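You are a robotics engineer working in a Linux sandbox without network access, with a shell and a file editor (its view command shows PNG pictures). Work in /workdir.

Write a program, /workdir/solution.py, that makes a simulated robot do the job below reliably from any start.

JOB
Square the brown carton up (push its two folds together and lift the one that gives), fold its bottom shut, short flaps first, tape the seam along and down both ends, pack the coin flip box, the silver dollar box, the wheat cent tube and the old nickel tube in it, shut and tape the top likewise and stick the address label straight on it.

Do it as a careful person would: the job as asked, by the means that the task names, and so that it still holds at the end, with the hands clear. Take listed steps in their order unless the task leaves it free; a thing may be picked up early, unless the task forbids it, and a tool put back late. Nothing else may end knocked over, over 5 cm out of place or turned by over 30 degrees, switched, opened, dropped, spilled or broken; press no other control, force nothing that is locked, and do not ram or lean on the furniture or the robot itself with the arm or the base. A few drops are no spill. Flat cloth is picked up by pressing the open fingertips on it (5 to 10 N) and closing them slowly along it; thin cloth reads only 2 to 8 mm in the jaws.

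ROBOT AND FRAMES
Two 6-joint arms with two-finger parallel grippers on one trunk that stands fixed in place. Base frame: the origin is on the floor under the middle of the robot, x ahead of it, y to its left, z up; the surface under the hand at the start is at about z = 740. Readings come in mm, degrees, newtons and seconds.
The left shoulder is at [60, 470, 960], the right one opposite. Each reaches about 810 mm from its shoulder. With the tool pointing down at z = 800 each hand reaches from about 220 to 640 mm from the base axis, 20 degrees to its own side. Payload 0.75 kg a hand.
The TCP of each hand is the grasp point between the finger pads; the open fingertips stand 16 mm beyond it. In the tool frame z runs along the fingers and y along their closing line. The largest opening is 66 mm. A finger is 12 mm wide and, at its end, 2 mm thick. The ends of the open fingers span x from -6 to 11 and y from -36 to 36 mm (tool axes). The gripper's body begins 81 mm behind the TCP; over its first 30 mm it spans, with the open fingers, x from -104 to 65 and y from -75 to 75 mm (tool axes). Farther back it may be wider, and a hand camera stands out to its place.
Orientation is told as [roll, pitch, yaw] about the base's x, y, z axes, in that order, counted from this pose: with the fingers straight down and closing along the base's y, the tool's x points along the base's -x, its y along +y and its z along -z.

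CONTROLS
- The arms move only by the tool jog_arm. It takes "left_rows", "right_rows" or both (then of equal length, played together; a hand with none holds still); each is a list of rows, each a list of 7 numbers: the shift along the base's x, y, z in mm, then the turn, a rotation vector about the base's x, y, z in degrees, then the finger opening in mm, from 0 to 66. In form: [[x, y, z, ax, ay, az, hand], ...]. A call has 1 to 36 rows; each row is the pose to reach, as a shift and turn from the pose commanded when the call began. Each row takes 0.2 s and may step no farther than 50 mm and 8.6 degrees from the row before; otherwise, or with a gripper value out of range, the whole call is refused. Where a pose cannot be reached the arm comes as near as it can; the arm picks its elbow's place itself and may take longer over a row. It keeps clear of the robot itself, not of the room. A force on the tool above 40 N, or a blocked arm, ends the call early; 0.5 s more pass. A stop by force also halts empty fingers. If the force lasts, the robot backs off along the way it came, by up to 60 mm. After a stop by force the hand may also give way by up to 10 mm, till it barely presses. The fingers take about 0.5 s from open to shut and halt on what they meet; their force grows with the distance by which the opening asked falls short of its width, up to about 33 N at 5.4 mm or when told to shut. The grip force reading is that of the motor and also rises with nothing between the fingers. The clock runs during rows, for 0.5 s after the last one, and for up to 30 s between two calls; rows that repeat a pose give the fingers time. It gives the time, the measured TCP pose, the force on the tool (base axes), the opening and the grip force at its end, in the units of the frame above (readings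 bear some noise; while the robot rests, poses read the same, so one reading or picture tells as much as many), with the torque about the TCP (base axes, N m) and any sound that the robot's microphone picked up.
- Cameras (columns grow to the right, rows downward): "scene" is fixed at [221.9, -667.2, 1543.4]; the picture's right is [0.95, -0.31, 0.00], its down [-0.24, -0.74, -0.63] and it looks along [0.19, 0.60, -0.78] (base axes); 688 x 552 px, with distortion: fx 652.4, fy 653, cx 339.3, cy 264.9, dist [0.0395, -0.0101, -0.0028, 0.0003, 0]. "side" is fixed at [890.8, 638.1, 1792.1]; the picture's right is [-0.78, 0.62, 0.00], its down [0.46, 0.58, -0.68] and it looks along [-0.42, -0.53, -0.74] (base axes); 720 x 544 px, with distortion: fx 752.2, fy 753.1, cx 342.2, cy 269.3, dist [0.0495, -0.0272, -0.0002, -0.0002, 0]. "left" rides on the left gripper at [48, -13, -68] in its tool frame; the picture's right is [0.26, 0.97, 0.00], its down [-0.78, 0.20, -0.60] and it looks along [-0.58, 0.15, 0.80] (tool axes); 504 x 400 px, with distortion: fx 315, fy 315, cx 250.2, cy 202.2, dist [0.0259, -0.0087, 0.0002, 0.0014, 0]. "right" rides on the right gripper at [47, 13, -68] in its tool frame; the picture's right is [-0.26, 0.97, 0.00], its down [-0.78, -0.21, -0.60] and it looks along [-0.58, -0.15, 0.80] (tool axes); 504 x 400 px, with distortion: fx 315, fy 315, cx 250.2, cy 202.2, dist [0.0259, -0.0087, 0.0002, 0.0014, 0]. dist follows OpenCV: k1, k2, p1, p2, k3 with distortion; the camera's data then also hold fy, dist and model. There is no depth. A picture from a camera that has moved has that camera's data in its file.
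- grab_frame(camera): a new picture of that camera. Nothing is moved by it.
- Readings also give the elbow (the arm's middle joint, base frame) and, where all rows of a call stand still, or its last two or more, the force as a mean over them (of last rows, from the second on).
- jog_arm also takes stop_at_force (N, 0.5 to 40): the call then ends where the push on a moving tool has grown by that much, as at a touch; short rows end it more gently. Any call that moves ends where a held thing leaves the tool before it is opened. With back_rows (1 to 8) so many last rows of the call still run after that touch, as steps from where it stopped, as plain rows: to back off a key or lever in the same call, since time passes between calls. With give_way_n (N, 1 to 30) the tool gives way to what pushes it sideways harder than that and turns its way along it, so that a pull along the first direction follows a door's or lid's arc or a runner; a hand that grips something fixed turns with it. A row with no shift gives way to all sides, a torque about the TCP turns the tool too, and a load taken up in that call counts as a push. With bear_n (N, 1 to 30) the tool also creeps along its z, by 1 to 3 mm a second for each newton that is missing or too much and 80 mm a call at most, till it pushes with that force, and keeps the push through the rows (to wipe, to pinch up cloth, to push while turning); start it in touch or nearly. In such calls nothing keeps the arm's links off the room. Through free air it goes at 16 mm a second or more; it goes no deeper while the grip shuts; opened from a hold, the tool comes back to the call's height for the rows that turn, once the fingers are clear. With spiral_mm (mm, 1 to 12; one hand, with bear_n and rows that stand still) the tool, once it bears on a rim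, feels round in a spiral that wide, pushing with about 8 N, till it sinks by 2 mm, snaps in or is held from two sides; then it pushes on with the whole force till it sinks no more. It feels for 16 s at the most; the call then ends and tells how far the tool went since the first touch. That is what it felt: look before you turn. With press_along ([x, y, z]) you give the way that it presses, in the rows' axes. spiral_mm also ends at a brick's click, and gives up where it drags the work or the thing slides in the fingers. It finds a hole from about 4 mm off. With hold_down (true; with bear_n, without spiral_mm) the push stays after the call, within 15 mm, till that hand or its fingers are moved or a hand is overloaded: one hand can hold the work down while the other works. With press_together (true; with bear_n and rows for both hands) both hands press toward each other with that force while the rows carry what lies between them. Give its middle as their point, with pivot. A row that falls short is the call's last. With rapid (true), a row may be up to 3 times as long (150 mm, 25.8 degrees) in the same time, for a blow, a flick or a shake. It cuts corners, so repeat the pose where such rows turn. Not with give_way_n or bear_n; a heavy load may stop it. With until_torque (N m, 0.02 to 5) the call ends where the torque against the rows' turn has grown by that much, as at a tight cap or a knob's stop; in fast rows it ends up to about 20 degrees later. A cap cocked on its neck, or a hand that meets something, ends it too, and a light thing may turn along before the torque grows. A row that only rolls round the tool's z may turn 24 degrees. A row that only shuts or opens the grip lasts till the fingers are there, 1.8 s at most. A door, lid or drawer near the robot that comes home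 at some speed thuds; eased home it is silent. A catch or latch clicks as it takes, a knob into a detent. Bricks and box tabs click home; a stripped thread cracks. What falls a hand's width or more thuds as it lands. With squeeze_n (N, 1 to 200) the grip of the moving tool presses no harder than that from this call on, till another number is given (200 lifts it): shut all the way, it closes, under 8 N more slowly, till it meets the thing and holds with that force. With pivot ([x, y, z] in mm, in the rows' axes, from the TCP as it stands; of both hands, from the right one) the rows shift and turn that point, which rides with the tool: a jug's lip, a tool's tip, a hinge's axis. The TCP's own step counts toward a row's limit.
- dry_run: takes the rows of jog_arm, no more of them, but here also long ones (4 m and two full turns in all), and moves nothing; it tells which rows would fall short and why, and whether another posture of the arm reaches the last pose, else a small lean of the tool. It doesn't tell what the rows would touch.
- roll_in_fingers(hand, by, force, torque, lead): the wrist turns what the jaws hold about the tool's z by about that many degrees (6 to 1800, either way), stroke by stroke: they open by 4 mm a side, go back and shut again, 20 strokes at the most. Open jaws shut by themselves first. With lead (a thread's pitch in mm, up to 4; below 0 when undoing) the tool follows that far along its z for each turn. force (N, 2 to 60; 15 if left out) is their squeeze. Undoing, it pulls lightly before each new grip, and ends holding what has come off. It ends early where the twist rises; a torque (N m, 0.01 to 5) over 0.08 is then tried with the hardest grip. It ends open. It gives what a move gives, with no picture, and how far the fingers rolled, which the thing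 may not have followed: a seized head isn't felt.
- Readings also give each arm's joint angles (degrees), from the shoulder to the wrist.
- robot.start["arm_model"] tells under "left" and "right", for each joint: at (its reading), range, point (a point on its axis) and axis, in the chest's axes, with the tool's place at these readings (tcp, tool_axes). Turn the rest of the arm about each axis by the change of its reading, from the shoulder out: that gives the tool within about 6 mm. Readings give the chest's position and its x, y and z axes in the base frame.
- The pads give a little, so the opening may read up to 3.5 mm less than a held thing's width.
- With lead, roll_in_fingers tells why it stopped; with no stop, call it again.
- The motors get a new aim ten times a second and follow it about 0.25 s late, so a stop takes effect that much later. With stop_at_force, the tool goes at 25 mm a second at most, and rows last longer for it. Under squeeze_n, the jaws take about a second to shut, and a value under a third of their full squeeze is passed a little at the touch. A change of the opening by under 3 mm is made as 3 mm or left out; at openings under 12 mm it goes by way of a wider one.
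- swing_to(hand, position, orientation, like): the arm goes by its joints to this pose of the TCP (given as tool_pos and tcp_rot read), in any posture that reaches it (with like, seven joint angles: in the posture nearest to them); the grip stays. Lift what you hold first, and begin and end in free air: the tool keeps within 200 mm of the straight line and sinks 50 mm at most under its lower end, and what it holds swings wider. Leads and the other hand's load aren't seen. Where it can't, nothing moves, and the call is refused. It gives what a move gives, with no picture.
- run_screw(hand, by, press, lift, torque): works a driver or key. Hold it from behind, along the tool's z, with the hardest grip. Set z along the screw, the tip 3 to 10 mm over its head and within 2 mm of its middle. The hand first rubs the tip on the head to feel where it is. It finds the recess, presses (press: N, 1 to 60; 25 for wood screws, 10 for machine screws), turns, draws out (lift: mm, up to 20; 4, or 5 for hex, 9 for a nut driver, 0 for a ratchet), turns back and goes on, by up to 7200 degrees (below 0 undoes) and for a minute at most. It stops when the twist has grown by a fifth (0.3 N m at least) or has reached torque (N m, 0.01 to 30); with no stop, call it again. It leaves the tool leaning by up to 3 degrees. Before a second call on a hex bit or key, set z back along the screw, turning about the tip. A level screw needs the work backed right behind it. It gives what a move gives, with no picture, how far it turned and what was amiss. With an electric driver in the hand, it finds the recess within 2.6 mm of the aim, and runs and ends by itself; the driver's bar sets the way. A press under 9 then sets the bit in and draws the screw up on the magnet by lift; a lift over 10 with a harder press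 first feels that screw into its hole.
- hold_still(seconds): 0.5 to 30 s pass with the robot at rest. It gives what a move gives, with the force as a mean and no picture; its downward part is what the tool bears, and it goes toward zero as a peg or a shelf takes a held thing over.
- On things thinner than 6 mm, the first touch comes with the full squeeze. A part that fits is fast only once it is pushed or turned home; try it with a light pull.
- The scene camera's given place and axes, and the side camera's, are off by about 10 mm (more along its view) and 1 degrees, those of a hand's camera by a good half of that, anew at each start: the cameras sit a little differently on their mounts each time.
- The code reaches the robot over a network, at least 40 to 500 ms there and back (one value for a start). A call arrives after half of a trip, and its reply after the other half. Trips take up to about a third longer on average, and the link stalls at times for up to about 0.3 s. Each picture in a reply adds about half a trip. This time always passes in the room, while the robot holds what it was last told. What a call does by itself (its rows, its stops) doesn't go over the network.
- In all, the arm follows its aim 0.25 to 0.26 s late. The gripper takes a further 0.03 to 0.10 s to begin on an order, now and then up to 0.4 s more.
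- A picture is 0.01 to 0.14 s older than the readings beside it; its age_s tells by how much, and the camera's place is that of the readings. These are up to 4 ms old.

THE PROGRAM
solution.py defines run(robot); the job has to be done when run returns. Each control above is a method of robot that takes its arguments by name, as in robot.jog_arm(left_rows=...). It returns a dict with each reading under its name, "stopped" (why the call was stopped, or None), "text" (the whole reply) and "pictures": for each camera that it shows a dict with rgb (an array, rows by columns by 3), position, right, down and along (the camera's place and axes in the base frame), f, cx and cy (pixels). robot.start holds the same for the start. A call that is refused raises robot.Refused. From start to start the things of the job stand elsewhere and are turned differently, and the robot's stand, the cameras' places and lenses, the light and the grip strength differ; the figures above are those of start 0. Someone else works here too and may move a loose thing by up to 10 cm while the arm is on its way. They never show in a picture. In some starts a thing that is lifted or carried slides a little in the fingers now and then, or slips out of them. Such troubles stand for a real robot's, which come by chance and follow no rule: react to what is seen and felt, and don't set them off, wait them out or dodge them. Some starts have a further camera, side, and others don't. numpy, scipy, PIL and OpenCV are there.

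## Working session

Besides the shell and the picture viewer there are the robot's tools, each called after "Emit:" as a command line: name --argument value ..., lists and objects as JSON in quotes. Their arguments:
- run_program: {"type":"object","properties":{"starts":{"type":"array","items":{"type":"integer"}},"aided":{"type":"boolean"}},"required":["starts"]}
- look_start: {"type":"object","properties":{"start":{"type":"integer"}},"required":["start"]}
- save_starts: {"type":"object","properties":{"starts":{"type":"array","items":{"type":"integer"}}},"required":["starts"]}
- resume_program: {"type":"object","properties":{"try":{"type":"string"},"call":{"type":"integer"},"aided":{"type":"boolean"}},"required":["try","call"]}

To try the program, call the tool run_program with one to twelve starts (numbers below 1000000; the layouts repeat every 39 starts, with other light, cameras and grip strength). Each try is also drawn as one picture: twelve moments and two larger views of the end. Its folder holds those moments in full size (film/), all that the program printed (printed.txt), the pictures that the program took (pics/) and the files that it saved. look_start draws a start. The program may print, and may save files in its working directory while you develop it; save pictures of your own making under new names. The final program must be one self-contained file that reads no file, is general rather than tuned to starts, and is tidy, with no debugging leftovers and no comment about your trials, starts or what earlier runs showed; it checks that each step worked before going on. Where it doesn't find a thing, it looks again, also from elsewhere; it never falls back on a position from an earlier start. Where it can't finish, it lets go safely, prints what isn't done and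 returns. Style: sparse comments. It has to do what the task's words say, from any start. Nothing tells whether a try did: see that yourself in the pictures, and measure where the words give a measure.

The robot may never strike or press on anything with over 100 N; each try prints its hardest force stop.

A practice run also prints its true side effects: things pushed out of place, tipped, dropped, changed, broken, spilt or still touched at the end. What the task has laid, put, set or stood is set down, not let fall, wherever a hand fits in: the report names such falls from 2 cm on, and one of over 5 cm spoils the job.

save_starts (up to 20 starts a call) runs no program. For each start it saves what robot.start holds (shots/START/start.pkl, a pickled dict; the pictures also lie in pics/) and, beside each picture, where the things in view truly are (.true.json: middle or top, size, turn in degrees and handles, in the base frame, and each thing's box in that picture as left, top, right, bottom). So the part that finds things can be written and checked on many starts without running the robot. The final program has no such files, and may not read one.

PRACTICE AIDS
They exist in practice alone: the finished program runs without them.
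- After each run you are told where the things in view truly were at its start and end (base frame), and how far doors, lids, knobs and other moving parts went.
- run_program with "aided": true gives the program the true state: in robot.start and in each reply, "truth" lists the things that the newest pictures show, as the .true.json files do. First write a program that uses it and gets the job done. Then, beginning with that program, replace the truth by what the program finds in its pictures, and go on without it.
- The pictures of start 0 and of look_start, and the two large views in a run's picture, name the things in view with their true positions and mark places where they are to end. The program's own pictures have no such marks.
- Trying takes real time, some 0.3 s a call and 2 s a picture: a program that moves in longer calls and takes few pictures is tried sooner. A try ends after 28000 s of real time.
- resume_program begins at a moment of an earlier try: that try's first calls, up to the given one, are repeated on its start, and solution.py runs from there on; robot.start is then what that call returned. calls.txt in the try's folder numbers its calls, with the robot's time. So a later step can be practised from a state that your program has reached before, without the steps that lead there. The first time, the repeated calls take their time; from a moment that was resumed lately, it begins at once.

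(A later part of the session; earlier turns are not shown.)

```bash
cd /workdir; ls; ls dev tools; cat dev/kin.py; cat dev/bot.py
```

```text
dev
pics
runs
shots
solution.py
start0
tools
v
dev:
__pycache__
bot.py
fold.py
gun.py
kin.py
st_a.pkl
st_b.pkl
st_c.pkl
st_d.pkl
st_d0.pkl
st_e.pkl
st_f.pkl
st_g.pkl
st_g1.pkl
st_h.pkl
st_i.pkl
st_j.pkl
st_k.pkl
st_l.pkl
st_m.pkl
st_n.pkl
st_o.pkl
st_p.pkl
st_q.pkl
st_s.pkl
st_t.pkl
st_u.pkl

tools:
ba.py
crop.py
dry.py
fitarm.py
gunview.py
hand.py
kp.py
lay.py
mont.py
o.sh
ortho.py
show.py
import numpy as np
from scipy.spatial.transform import Rotation as Rot
D=np.pi/180
SIDE={'left':1,'right':-1}
DOWN=np.diag([-1.,1.,-1.])
LIM=np.array([[-175,175],[-104,70],[2,178],[-175,175],[-105,126],[-175,175]],float)
def rx(a): c,s=np.cos(a*D),np.sin(a*D); return np.array([[1,0,0],[0,c,-s],[0,s,c]])
def ry(a): c,s=np.cos(a*D),np.sin(a*D); return np.array([[c,0,s],[0,1,0],[-s,0,c]])
def rz(a): c,s=np.cos(a*D),np.sin(a*D); return np.array([[c,-s,0],[s,c,0],[0,0,1]])
def rpy(r): return rz(r[2])@ry(r[1])@rx(r[0])@DOWN
def torpy(R): return Rot.from_matrix(R@DOWN).as_euler('xyz',degrees=True)
def rvec(R): return Rot.from_matrix(R).as_rotvec(degrees=True)
def rmat(v): return Rot.from_rotvec(np.asarray(v,float),degrees=True).as_matrix()
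def V(*a): return np.array(a,float)
def unit(v): v=np.asarray(v,float); return v/np.linalg.norm(v)
def shoulder(h): return V(60,470*SIDE[h],960)
def joints(h,a):
    q=np.array(a,float)[[0,1,3,4,5,6]]
    if h=='left': q[[0,3,5]]*=-1
    return q
def like(h,q):
    q=np.array(q,float)
    if h=='left': q[[0,3,5]]*=-1
    return [float(x) for x in (q[0],q[1],0,q[2],q[3],q[4],q[5])]
def chain(h,q):
    S=shoulder(h); R=rz(q[0]); ax=[V(0,0,1),R[:,1]]; R=R@ry(q[1]); E=S+R@V(60,0,300)
    ax.append(R[:,1]); R=R@ry(q[2]); W=E+R[:,2]*300; ax.append(R[:,2]); R=R@rz(q[3]); ax.append(R[:,1])
    R=R@ry(q[4]); ax.append(R[:,2]); R=R@rz(q[5])
    return W+R[:,2]*200,R,np.array([S,S,E,W,W,W]),np.array(ax)
def fk(h,q): return chain(h,q)[:2]
def jac(h,q):
    p,R,P,A=chain(h,q); return np.vstack([np.cross(A,p-P).T,A.T])
L1=np.hypot(60,300); A1=np.arctan2(60,300)/D
def wrap(a): return (a+180)%360-180
def ik(h,p,R,near=None):
    w=p-R[:,2]*200-shoulder(h); r=np.hypot(w[0],w[1]); d=np.hypot(r,w[2])
    c=(d*d-L1*L1-9e4)/(600*L1)
    if abs(c)>1: return None
    e=np.arccos(c)/D; q1=np.arctan2(w[1],w[0])/D
    u=np.arctan2(r,w[2])/D-np.arctan2(300*np.sin(e*D),L1+300*np.cos(e*D))/D
    q2=u-A1; q3=e+A1; M=(rz(q1)@ry(q2+q3)).T@R
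    q5=np.arccos(np.clip(M[2,2],-1,1))/D
    q4=np.arctan2(M[1,2],M[0,2])/D if q5>1e-3 else 0.
    out=[]
    for a,b in((q4,q5),(wrap(q4+180),-q5)):
        N=(rz(a)@ry(b)).T@M; out.append(V(q1,q2,q3,a,b,np.arctan2(N[1,0],N[0,0])/D))
    return out[0 if near is None or near[4]>=0 else 1]
def margin(q):
    if q is None: return -99
    return min((q-LIM[:,0]).min(),(LIM[:,1]-q).min(),q[2]-20,abs(q[4])-8)
def aim(h,p,tilt,spin=0,side=0):
    s=shoulder(h); az=np.arctan2(p[1]-s[1],p[0]-s[0])/D
    return rz(az+side)@ry(180-tilt)@rz(spin)
def grav(h,q):
    p,R,P,A=chain(h,q); S,E,W=P[0],P[2],P[3]
    ms=[(.8,S+.68*(E-S),1),(.8,E+.35*(W-E),2),(.12,E+.85*(W-E),3),(.3,W+R[:,2]*40,4),(.75,W+R[:,2]*100-R[:,0]*12,5)]
    return np.array([sum(m*9.81e-3*np.cross(c-P[j],V(0,0,-1))@A[j] for m,c,k in ms if k>=j) for j in range(6)])
import pickle,os,sys
from kin import *
np.set_printoptions(precision=1,suppress=True,linewidth=160)
SOFT=V(.13,.13,.1,.65,.42,1.8); KF=V(.76,.21,.21,.9,.43,2.); STICK=V(.07,.14,.1,.12,.14,.18)
CAL={0:([.13,-.04,-.11,-.96,-.54,2.08],[-1.22,.25,-.06,2.27,.86,-.79]),18:([.45,-.14,.39,-.52,-.25,-2.01],[-.29,-.04,.11,1.63,-1.12,.69]),1:([-1.19,-.22,-.23,2.93,-.33,-1.68],[-1.69,.09,-.32,3.77,1.66,-.55])}
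OUT=open('out.txt','a',buffering=1)
def say(*a): print(*a,file=OUT)
def six(f): return np.r_[f,0,0,0] if len(f)==3 else np.array(f,float)
class Bot:
    dec=0
    def __init__(s,robot,cal=None):
        s.r=robot; s.last=robot.start; s.n=0; s.log=[]; s.verbose=True; s.truth={}
        s.off=dict(zip(SIDE,map(np.array,CAL[cal]))) if cal is not None else {h:np.zeros(6) for h in SIDE}
        s.qc={h:s.qread(h) for h in SIDE}; s.qd={h:s.qc[h]+s.off[h] for h in SIDE}; s.dir={h:np.zeros(6) for h in SIDE}; s.w={h:66. for h in SIDE}
        for t in robot.start.get('truth',[]): s.truth[t['name']]=t
    def save(s,name):
        pickle.dump({k:v for k,v in s.__dict__.items() if k not in('r','log')},open(f'/workdir/dev/st_{name}.pkl','wb')); print('SAVED',name,'call',s.n)
    def load(s,name): s.__dict__.update(pickle.load(open(f'/workdir/dev/st_{name}.pkl','rb')))
    def qread(s,h):
        q=joints(h,s.last[h+'_joint angles']); f=ik(h,np.array(s.last[h+'_tool_pos']),rpy(s.last[h+'_tcp_rot']),q)
        return f if f is not None and abs(f-q).max()<.4 else q
    def q(s,h): return s.qread(h)+s.off[h]
    def pose(s,h): return fk(h,s.q(h))
    def F(s,h): return np.array(s.last.get(h+'_mean force',s.last[h+'_contact_force']))
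    def goal(s,h): return fk(h,s.qd[h])
    def call(s,name,**k):
        s.n+=1; r=getattr(s.r,name)(**k)
        if 'left_tool_pos' in r: s.last=r
        x=[l for l in r.get('text','').split('\n') if l and not l.startswith(('left_','right_','t:','chest','left joints','right joints','stopped','stops so far'))]
        if x and name!='grab_frame': say(f'#{s.n} TEXT',*x)
        return r
    def show(s,hs,tag=''):
        r=s.last
        for h in hs:
            p,R=s.pose(h); g,G=s.goal(h)
            say(f"#{s.n} t{r['t']} {tag} {h[0]} p{p} e{p-g} re{rvec(R@G.T)} F{np.array(r.get(h+'_mean force',r[h+'_contact_force']))} w{r[h+'_width']} g{r[h+'_finger_force']}",('STOP '+str(r['stopped'])) if r['stopped'] else '')
    def aimq(s,h,q,dirn,f=np.zeros(3)):
        tau=grav(h,q); return q-s.off[h]-SOFT*tau+KF*(jac(h,q).T@six(f)/1000)+dirn*(STICK+.07*abs(tau)*V(0,1,1,0,0,0))
    def path(s,paths,step=25,turn=6,still=0,tag='',**opt):
        m=max(len(v) for v in paths.values()); rows={h:[] for h in paths}
        s.f=getattr(s,'f',{h:np.zeros(3) for h in SIDE}); cur={h:(*s.goal(h),s.w[h],six(s.f[h])) for h in paths}
        for i in range(m):
            nx={}
            for h,v in paths.items():
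                t=v[min(i,len(v)-1)]; nx[h]=(np.array(t[0],float),t[1],t[2] if len(t)>2 else cur[h][2],six(t[3]) if len(t)>3 else np.zeros(6))
            n=max(max(1,int(np.ceil(np.linalg.norm(nx[h][0]-cur[h][0])/step-1e-6)),int(np.ceil(np.linalg.norm(rvec(nx[h][1]@cur[h][1].T))/turn-1e-6)),int(np.ceil(np.linalg.norm((nx[h][3]-cur[h][3])[:3])/3))) for h in paths)
            for h in paths:
                a,b=cur[h],nx[h]; rv=rvec(b[1]@a[1].T)
                rows[h]+=[(a[0]+(b[0]-a[0])*k/n,rmat(rv*k/n)@a[1],b[2],a[3]+(b[3]-a[3])*k/n) for k in range(1,n+1)]
            cur=nx
        plan={}
        for h in rows:
            rows[h]+=[rows[h][-1]]*still
            q=s.qd[h]; d=s.dir[h]; plan[h]=[]
            for p,R,w,f in rows[h]:
                q2=ik(h,p,R,q)
                if margin(q2)<0: raise RuntimeError(f'unreachable {h} {p} {torpy(R)} {q2}')
                d=np.clip(d+(q2-q)/.15,-1,1); q=q2; plan[h].append((q,d,s.aimq(h,q,d,f),w,f))
        return s.play(plan,tag,**opt)
    def jmove(s,h,*qs,step=35,turn=7,tag='jm',still=0):
        q=s.qd[h]; d=s.dir[h]; plan=[]; s.f=getattr(s,'f',{h:np.zeros(3) for h in SIDE})
        for q1 in qs:
            q0=q; P=[fk(h,q0+(q1-q0)*t) for t in np.linspace(0,1,21)]
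            n=int(np.ceil(max(1,abs(q1-q0).max()/turn,20*max(max(np.linalg.norm(a[0]-b[0])/step,np.linalg.norm(rvec(a[1]@b[1].T))/turn) for a,b in zip(P,P[1:])))))
            for k in range(1,n+1):
                q2=q0+(q1-q0)*k/n; d=np.clip(d+(q2-q)/.15,-1,1); q=q2; plan.append((q,d,s.aimq(h,q,d),s.w[h],np.zeros(3)))
        s.play({h:plan+plan[-1:]*still},tag); say('  qerr',s.q(h)-s.qd[h])
    def play(s,plan,tag='',**opt):
        prev={h:s.qc[h] for h in plan}; new={h:[] for h in plan}
        for row in zip(*plan.values()):
            n=1
            for h,x in zip(plan,row):
                (p,R),(p0,R0)=fk(h,x[2]),fk(h,prev[h]); n=max(n,int(np.ceil(max(np.linalg.norm(p-p0)/45,np.linalg.norm(rvec(R@R0.T))/8))))
            for h,x in zip(plan,row):
                new[h]+=[(x[0],x[1],prev[h]+(x[2]-prev[h])*k/n,x[3],x[4]) for k in range(1,n+1)]; prev[h]=x[2]
        plan=new; N=len(list(plan.values())[0])
        for i in range(0,N,36):
            k={}
            for h in plan:
                p0,R0=fk(h,s.qc[h]); k[h+'_rows']=[]
                for q,d,qc,w,f in plan[h][i:i+36]:
                    p,R=fk(h,qc); k[h+'_rows'].append([float(x) for x in(*(p-p0),*rvec(R@R0.T),w)])
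            r=s.call('jog_arm',**k,**opt)
            for h in plan: s.qd[h],s.dir[h],s.qc[h],s.w[h],s.f[h]=plan[h][min(i+35,N-1)]
            if s.verbose: s.show(plan,tag)
            for h in plan: s.log.append(dict(kind='move',h=h,qc=s.qc[h],q=s.qread(h),F=r.get(h+'_mean force',r[h+'_contact_force']),T=r[h+'_torque'],stop=r['stopped']))
            if r['stopped']:
                for h in plan: s.qd[h]=s.q(h); s.dir[h]=np.zeros(6); s.qc[h]=s.qread(h); s.f[h]=np.zeros(3)
                if not opt: raise RuntimeError(r['stopped'])
                break
        return r
    def go(s,h,p=None,R=None,w=None,**k):
        g,G=s.goal(h)
        return s.path({h:[(g if p is None else p,G if R is None else R,s.w[h] if w is None else w)]},**k)
    def rel(s,h,d,**k): return s.go(h,s.goal(h)[0]+V(*d),**k)
    def grip(s,h,w,**k): return s.go(h,w=w,still=2,**k)
    def swing(s,h,p,R,br=1):
        q=ik(h,np.array(p,float),R,V(0,0,0,0,br,0))
        if margin(q)<0: raise RuntimeError(f'unreachable {h} {p} {q}')
        d=np.sign(q-s.qd[h]); qc=s.aimq(h,q,d); p,R=fk(h,qc)
        s.call('swing_to',hand=h,position=[float(x) for x in p],orientation=[float(x) for x in torpy(R)],like=like(h,qc))
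        s.qd[h],s.dir[h],s.qc[h]=q,d,qc
        if s.verbose: s.show([h],'swing')
    def swingq(s,h,q):
        d=np.sign(q-s.qd[h]); qc=s.aimq(h,q,d); p,R=fk(h,qc)
        s.call('swing_to',hand=h,position=[float(x) for x in p],orientation=[float(x) for x in torpy(R)],like=like(h,qc))
        s.qd[h],s.dir[h],s.qc[h]=q,d,qc
    def settle(s,h,tol=1.5,n=3):
        for i in range(n):
            e=s.qd[h]-s.q(h); p,R=s.pose(h); g,G=s.goal(h); say('settle',p-g,rvec(R@G.T),e)
            if np.linalg.norm(p-g)<tol and np.linalg.norm(rvec(R@G.T))<1: break
            qc=s.qc[h]+e*.9; v=s.verbose; s.verbose=False
            s.play({h:[(s.qd[h],s.dir[h],qc,s.w[h],s.f[h])]*2}); s.verbose=v
    def pic(s,c):
        r=s.call('grab_frame',camera=c); p=r['pictures'][c]
        for t in r.get('truth',[]): s.truth[t['name']]=t
        s.seen=[t['name'] for t in r.get('truth',[])]
        s.log.append(dict(kind='pic',n=s.n,cam=c,pic=p,q={h:s.q(h) for h in SIDE},last={k:v for k,v in s.last.items() if k not in('pictures','truth')},truth=r.get('truth')))
        return p
    def look(s,*cams):
        seen=set()
        for c in cams or('side',): s.pic(c); seen|=set(s.seen)
        o=[]
        for n in sorted(seen):
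            t=s.truth[n]
            if 'now' in t: o.append(''.join(x[0] for x in n[13:].split()[:2])+f"={t['now']:.{s.dec}f}")
            elif n in('brown carton','red tape gun'): o.append(f"{n}{[int(x) for x in t['centre']]} y{t['yaw']:.0f} t{t['tilt']}"+(' intool %s %s'%tuple(s.pose('right')[1].T@(np.array(x)-s.pose('right')[0]) for x in(t['handles'][0],t['centre'])) if 'handles' in t else ''))
            elif 'tape' in n: o.append(str(t))
        say(f'#{s.n} LOOK',', '.join(o))
    def dump(s): pickle.dump(s.log,open('log.pkl','wb'))
def frame(z,y):
    z=unit(z); y=unit(y-z*(z@y)); return np.stack([np.cross(y,z),y,z],1)
Z=V(0,0,1)
def low(R,w): return -min((R@V(x,y*(w/2+2),16))[2] for x in(-5,7) for y in(-1,1))
def hd(a): return V(np.cos(a*D),np.sin(a*D),0)
def lean(az,tilt,spin=0): return rz(az)@ry(180-tilt)@rz(spin)
def mount(h):
    s=SIDE[h]; r=unit([.26*s,.97,0]); a=unit([-.58,.15*s,.80]); return V(47.5,-13*s,-68),np.stack([r,unit(np.cross(a,r)),a],1)
def viewpose(h,eye,target,up):
    """tool pose that puts the hand camera at eye, the target in the upper middle of the picture"""
    m,M=mount(h); a=unit(target-eye); r=unit(np.cross(a,up)); C=np.stack([r,np.cross(a,r),a],1)@rx(-12)
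    R=C@M.T; R=Rot.from_matrix(R).as_matrix(); return eye-R@m,R
```

```bash
cd /workdir; cat dev/fold.py dev/gun.py; cat solution.py; cat tools/o.sh tools/dry.py
```

```text
from bot import *
TIP=V(-5,0,16)
END={'left':1,'right':-1}
def boxframe(b):
    if os.getcwd()=="/tmp": return V(410,-150,912),hd(120),88
    b.look('side','scene'); t=b.truth['brown carton']; e=hd(t['yaw']); f=V(*t['centre']); 
    th=[180-b.truth[n]['now'] if 'back' in n else b.truth[n]['now'] for n in b.seen if n.endswith('wall')][0]
    C=f+75*hd(t['yaw']+th); C[2]=f[2]+48
    return C,e,th
def out(C,e,h): return e*END[h]
def corner(C,e,h,s,T=0,tilt=45,back=0,r=45,inn=30):
    """pinch pose on the long flap at side s (+1: left of e) at the hand's end"""
    o=e*END[h]; m=np.cross(Z,e)*s; f=Z*np.cos(T*D)-m*np.sin(T*D)
    z=-o*np.sin(tilt*D)-f*np.cos(tilt*D); R=frame(z,np.cross(f,-o))
    return C+75*m+(110-inn)*o+r*f-back*z,R
def pushpose(C,e,h,T,r=48,tilt=45,lat=0,M=.42,n=None):
    o=e*END[h]; n=-o if n is None else n; H=C+110*o-4*Z+lat*np.cross(Z,n); f=lambda T:Z*np.cos(T*D)+n*np.sin(T*D)
    R=frame(-o*np.sin(tilt*D)-Z*np.cos(tilt*D),np.cross(Z,-o))
    return H+r*f(T)-1.75*f(T+90)-R@TIP,R,0,np.clip(T/20,0,1)*M*1000/r*f(T+90)
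def fold(b,name,sg,Tsw=45,Tend=115,M=420,r=60,watch=True,hz=.15,lat=0):
    b.pic('side'); t=b.truth['brown carton '+name+' flap']; H=V(*t['pivot']); n=unit(np.cross(t['axis'],Z)); T0=t['now']
    def e(T): return Z*np.cos(T*D)+n*np.sin(T*D)
    def pin(T,r,w=0,f=V(0,0,0)): return (H+r*e(T),frame(-e(T),sg*e(T+90)),w,f)
    far=-pin(0,0)[1][:,0]; H=H+lat*far
    def F(T): h=hz*np.cos(T*D); return M/(r-16)*(h*n-Z)/(np.sin(T*D)+h*np.cos(T*D))
    def tip(T,tl,w,ln=0):
        R=rmat(ln*np.cross(far,Z))@frame(-e(tl),sg*e(tl+90)); p=H+(r-16)*e(T)-1.75*e(T+90)
        return (p-R@V(0,-sg*w/2,16),R,w,F(T))
    g,G=b.goal('right'); p,R=pin(T0,100)[:2]; top=H[2]+115
    b.jmove('right',ik('right',V(*(.5*(g+p))[:2],top),R)); b.path({'right':[(p,R,30),pin(T0,r,30)]},still=1); b.grip('right',0)
    def rep(T):
        if watch: b.show(['right'],f'T{T}'); b.look('side')
    Ts=np.linspace(T0,Tsw,int((Tsw-T0)/4)+2)[1:]
    b.path({'right':[pin(t,r,0,-3*Z+(F(Tsw)+3*Z)*np.clip((t-Tsw+20)/20,0,1)) for t in Ts]},still=2); rep(Tsw)
    b.path({'right':[tip(Tsw+2*i,Tsw-2*i,w) for i,w in((1,13),(2,16),(3,20))]},still=2); rep(Tsw+6)
    b.path({'right':[tip(Tsw+6+3*i,Tsw-6-5*i,w) for i,w in((1,25),(2,30),(3,35),(4,40))]},still=2); rep(Tsw+18)
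    Ts=np.arange(Tsw+23,90,5)
    b.path({'right':[tip(T,max(0,Tsw-30-4*i),44,2*i) for i,T in enumerate(Ts)]},still=2); rep(Ts[-1])
    b.path({'right':[tip(T,0,44,10) for T in np.linspace(Ts[-1],Tend,6)[1:]]},still=2); rep(Tend)
    p,R=tip(Tend-25,0,44,10)[:2]
    b.path({'right':[(p,R,44),(p+85*Z,R,44)]},step=12); b.look('side')
def crease(b,name,sg,lat=15,hold=8):
    b.pic('side'); t=b.truth['brown carton '+name+' flap']; H=V(*t['pivot']); n=unit(np.cross(t['axis'],Z))
    R=frame(-Z,sg*n); far=-R[:,0]; H=H+lat*far; R=rmat(10*np.cross(far,Z))@R
    def P(x,z,w,f=0): return (H+x*n+z*Z-16*R[:,2],R,w,-f*Z)
    g=b.goal('right')[0]; b.path({'right':[(V(*g[:2],H[2]+110),b.goal('right')[1],60),P(10,94,60),P(10,25,60),P(10,-5,60,3),P(10,-28,60,6)]},step=15,still=1); b.show(['right']); b.look('side')
    b.path({'right':[P(8,-28,w,6) for w in(50,40,32,26,20)]},still=2,squeeze_n=12); b.show(['right']); b.look('side')
    b.call('hold_still',seconds=hold)
    b.path({'right':[P(8,-28,50,4),P(8,0,50,0),P(8,94,50)]},step=15,squeeze_n=200); b.look('side')
def longs(b,C,e,tilt=55,M=300):
    m=np.cross(Z,e); k=dict(tilt=tilt,r=62,inn=30); h='left'
    p,R=corner(C,e,h,-1,back=70,**k); b.jmove(h,ik(h,p+20*Z,R)); b.path({h:[(p,R,30),(*corner(C,e,h,-1,**k),30)]},still=1); b.grip(h,0); say('pinch',b.last[h+'_width'])
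    Hd=corner(C,e,h,-1,**k)
    RR=frame(-m*np.sin(25*D)-Z*np.cos(25*D),np.cross(Z,-m)); f=lambda T:Z*np.cos(T*D)-m*np.sin(T*D)
    def push(T,r=55,a=-25): return (C+75*m+a*e+r*f(T)-1.75*f(T+90)-RR@TIP,RR,0,np.clip(T/20,0,1)*M/r*f(T+90))
    b.grip('right',0); b.jmove('right',ik('right',push(-20)[0]+60*Z,RR)); b.path({'right':[push(-20)]})
    for Ts in(range(-10,31,5),range(35,61,5),range(65,91,5)):
        P=[push(T,a=-25-max(0,T-40)*.6) for T in Ts]
        b.path({'right':P,h:[(*Hd,0,-x[3]*V(1,1,0)-3*Z) for x in P]},still=2); b.show(['right',h]); b.look('side')
    g=lambda T:Z*np.cos(T*D)+m*np.sin(T*D); rt=62-16*np.cos(tilt*D)-7*np.sin(tilt*D); at=80-16*np.sin(tilt*D)+7*np.cos(tilt*D)
    def F(T): return -M/rt/np.sin(T*D)*Z
    def tip(T,tl,w):
        R=corner(C,e,h,-1,tl,**k)[1]; sg=np.sign(R[:,1]@g(tl+90))
        return (C-75*m+at*e+rt*g(T)-1.75*g(T+90)-R@V(7,-sg*w/2,16),R,w,F(T))
    Tsw=45
    b.path({h:[(*corner(C,e,h,-1,t,**k),0,-3*Z+(F(Tsw)+3*Z)*np.clip((t-Tsw+20)/20,0,1)) for t in range(5,Tsw+1,5)]},still=2); b.show([h]); b.look('side')
    b.path({h:[tip(Tsw+2*i,Tsw-3*i,w) for i,w in((1,13),(2,18),(3,24),(4,30),(5,36),(6,42),(7,48))]},still=2); b.show([h]); b.look('side')
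    b.path({h:[tip(60+5*i,max(0,20-4*i),50) for i in range(7)]},still=2); b.show([h]); b.look('side')
    p,R=tip(90,0,50)[:2]; b.path({h:[(p,R,50,-16*Z)]},still=1); b.rel('right',(0,0,100)); b.show([h]); b.look('side')
def longR(b,C,e,M=450,r=62,Tsw=32,a=-35,sg=1):
    m=np.cross(Z,e); H=C+75*m+a*e; n=-m
    def f(T): return Z*np.cos(T*D)+n*np.sin(T*D)
    def pin(T,r,w=0,F=V(0,0,0)): return (H+r*f(T),frame(-f(T),sg*f(T+90)),w,F)
    def F(T): h=.15*np.cos(T*D); return M/(r-16)*(h*n-Z)/(np.sin(T*D)+h*np.cos(T*D))
    def tip(T,tl,w):
        R=frame(-f(tl),sg*f(tl+90)); return (H+(r-16)*f(T)-1.75*f(T+90)-R@V(0,-sg*w/2,16),R,w,F(T))
    def rep(T): b.show(['right'],f'T{T}'); b.look('side')
    p,R=pin(0,105)[:2]; say(ik('right',p,R),ik('right',*pin(Tsw,r)[:2])); b.jmove('right',ik('right',p+20*Z,R)); b.path({'right':[(p,R,30),pin(0,r,30)]},still=1); b.grip('right',0)
    for T in(8,16,24,32):
        b.path({'right':[pin(t,r,0,-4*Z+(F(Tsw)+4*Z)*np.clip((t-Tsw+20)/20,0,1)) for t in(T-4,T)]},still=2); rep(T); say(round(b.last['right_torque']@e,2))
    b.path({'right':[tip(Tsw+3*i,Tsw-2*i,w) for i,w in((1,13),(2,16),(3,20))]},still=2); rep(Tsw+9)
    b.path({'right':[tip(Tsw+9+5*i,Tsw-6-4*i,w) for i,w in((1,25),(2,30),(3,35),(4,40))]},still=2); rep(Tsw+29)
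    b.path({'right':[tip(T,max(0,8-2*i),40) for i,T in enumerate(range(65,91,5))]+[tip(90,0,16)]},still=2); rep(90)
def longL(b,C,e,tilt=55,M=400):
    m=np.cross(Z,e); k=dict(tilt=tilt,r=62,inn=35); h='left'
    p,R=corner(C,e,h,-1,back=70,**k); b.jmove(h,ik(h,p+20*Z,R)); b.path({h:[(p,R,30),(*corner(C,e,h,-1,**k),30)]},still=1); b.grip(h,0); say('pinch',b.last[h+'_width'])
    g=lambda T:Z*np.cos(T*D)+m*np.sin(T*D); rt=62-16*np.cos(tilt*D)-7*np.sin(tilt*D); at=75-16*np.sin(tilt*D)+7*np.cos(tilt*D)
    def F(T): return -M/rt/np.sin(T*D)*Z
    def tip(T,tl,w):
        R=corner(C,e,h,-1,tl,**k)[1]; sg=np.sign(R[:,1]@g(tl+90))
        return (C-75*m+at*e+rt*g(T)-1.75*g(T+90)-R@V(7,-sg*w/2,16),R,w,F(T))
    Tsw=55
    b.path({h:[(*corner(C,e,h,-1,t,**k),0,-3*Z+(F(Tsw)+3*Z)*np.clip((t-Tsw+20)/20,0,1)) for t in range(5,Tsw+1,5)]},still=2); b.show([h]); b.look('side')
    b.path({h:[tip(Tsw+1*i,Tsw-5*i,w) for i,w in((1,13),(2,18),(3,24),(4,30),(5,36),(6,42),(7,48))]},still=2); b.show([h]); b.look('side')
    b.path({h:[tip(65+5*i,max(0,15-4*i),50) for i in range(6)]},still=2); b.show([h]); b.look('side')
    p,R=tip(90,0,50)[:2]; b.path({h:[(p,R,50,-18*Z)]},still=1); b.rel('right',(0,0,100)); b.show([h]); b.look('side')
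def long1(b,C,e,tilt=50,M=400,Tsw=50):
    m=np.cross(Z,e); k=dict(tilt=tilt,r=60,inn=30); h='left'
    p,R=corner(C,e,h,1,back=70,**k); b.jmove(h,ik(h,p+20*Z,R)); b.path({h:[(p,R,30),(*corner(C,e,h,1,**k),30)]},still=1); b.grip(h,0); say('pinch',b.last[h+'_width'])
    b.path({h:[(*corner(C,e,h,1,t,**k),0,-5*Z) for t in range(5,Tsw+1,5)]},still=2); b.show([h]); b.look('side')
    RR=frame(-m*np.sin(20*D)-Z*np.cos(20*D),np.cross(Z,-m)); f=lambda T:Z*np.cos(T*D)-m*np.sin(T*D)
    def push(T,k=1,r=50,a=-45): return (C+75*m+a*e+r*f(T)-1.75*f(T+90)-RR@TIP,RR,0,-k*M/r/np.sin(T*D)*Z)
    b.grip('right',0); b.jmove('right',ik('right',push(Tsw)[0]+90*Z,RR)); b.path({'right':[push(Tsw-10,0),push(Tsw,.5),push(Tsw+2)]},still=2); b.show(['right']); b.look('side')
    b.path({h:[(*corner(C,e,h,1,Tsw,**k),25)]*3+[(*corner(C,e,h,1,Tsw,back=70,**k),25)]}); b.look('side')
    b.path({'right':[push(T) for T in range(Tsw+5,91,5)]},still=2); b.show(['right']); b.look('side')
from bot import *
GT=lean(0,0,180); GP=V(58,2,2); ROLLER=V(233,-31.5,0); NEG=V(0,0,0,0,-1,0)
def gunpose(roller,az,al,f=V(0,0,0)):
    n=-hd(az); s=hd(az+90); u=s*np.cos(al*D)+Z*np.sin(al*D); G=np.stack([u,np.cross(n,u),n],1)
    d=G@(ROLLER-GP)
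    return roller-d,G@GT,0,np.r_[f+2.5*Z,np.cross(d,f)+np.cross(G@V(45,17,0),2.5*Z)]
import sys; sys.path.insert(0,'/workdir/dev')
from gun import *
def run(robot):
    b=Bot(robot,0); b.load('p'); b.last=robot.start; b.verbose=False
    e=hd(122); C=V(429,-156,746); m=hd(32); S=V(290,55,740); L,Rr='left','right'
    home={L:ik(L,V(330,300,1020),lean(-30,0)),Rr:ik(Rr,V(330,-330,1040),lean(30,10))}
    b.jmove(Rr,home[Rr]); b.rel(L,(0,0,60)); b.go(L,w=66)
    for name,p,az,hh,wd,s,lat,base in(('old nickel tube',V(364,229,748),-11,28,28,-48,24,0),('wheat cent tube',V(376,288,748),-11,28,28,48,24,0),('coin flip box',V(390,139,748),-101,40,54,0,30,0),('silver dollar box',V(300,156,748),-101,26,54,0,30,40)):
        w=min(66,wd+18); R=lean(az,0); g=(hh-20+16)*Z
        b.jmove(L,ik(L,p+g+120*Z,R)); b.path({L:[(p+g+40*Z,R,w),(p+g,R,w)]},still=1); b.grip(L,0); say(name,b.last['left_width'])
        R2=lean(66,0); b.path({L:[(p+g+70*Z,R,0,Z),(S+g+80*Z,R2,0,Z),(S+g+12*Z,R2,0,Z),(S+g,R2,0)]},still=1); b.show([L]); b.grip(L,w); b.rel(L,(0,30,120)); b.jmove(L,home[L])
        R=lean(66,25); T=S+(hh-12)*Z+(40-lat)*hd(66)-16*R[:,2]
        b.jmove(Rr,ik(Rr,T+230*Z-60*hd(66),R)); b.path({Rr:[(T+50*Z,R,w),(T,R,w)]},still=1); b.show([Rr]); b.grip(Rr,0); say(b.last['right_width'])
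        R2=rmat(-m*s/4)@lean(32,25); R2=R2 if R2[:,2]@e*s>=0 else rmat(m*s/4)@lean(32,25)
        def P(z,x=s): return (C+x*e+40*m+z*Z-16*R2[:,2],R2,0,Z)
        z=max(base+hh-12,27)
        b.path({Rr:[(T+50*Z,R,0,Z),(T+200*Z-30*hd(66),R,0,Z),P(210),P(z+30)]}); b.path({Rr:[P(z)]},step=10,still=2); b.show([Rr]); b.pic('side'); say(b.truth[name]['centre'])
        b.grip(Rr,wd+9); b.path({Rr:[(*P(z+30)[:2],wd+9),(*P(210)[:2],wd+9)]}); b.jmove(Rr,home[Rr]); b.look('side','scene'); say(b.truth[name]['centre'],b.truth[name]['tilt'])
    b.save('q'); b.dump()
python3 /workdir/tools/show.py 4 0.5 0:0 | grep -v qerr | sed 's/brown carton//; s/ bt=[-0-9.]*,\?//; s/ [lrf]t=[-0-9.]*,\?//g; s/ [lb]w=[0-9.]*,\?//g'
import sys,pickle,json,os,runpy; sys.path.insert(0,'/workdir/dev'); os.chdir('/tmp')
import bot
from bot import *
st=pickle.load(open('/workdir/shots/0/start.pkl','rb'))
class R: start=st
Bot.call=lambda s,name,**k:(setattr(s,'n',s.n+1),dict(st,stopped=None,text=''))[1]
Bot.qread=lambda s,h:(s.qd[h]-s.off[h]) if hasattr(s,'qd') else joints(h,st[h+'_joint angles'])
Bot.show=lambda *a,**k:0; Bot.save=lambda *a:0; Bot.dump=lambda s:print('dry ok',s.n,'calls')
def pic(s,c):
    s.n+=1; s.seen=[]
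    for t in json.load(open('/workdir/shots/0/pics/000_side.true.json'))['things']: s.truth.setdefault(t['name'],t)
Bot.pic=pic
runpy.run_path('/workdir/solution.py')['run'](R())
print(*[l for l in open("/tmp/out.txt") if l[0]=="["][:6]); os.remove("/tmp/out.txt")
```

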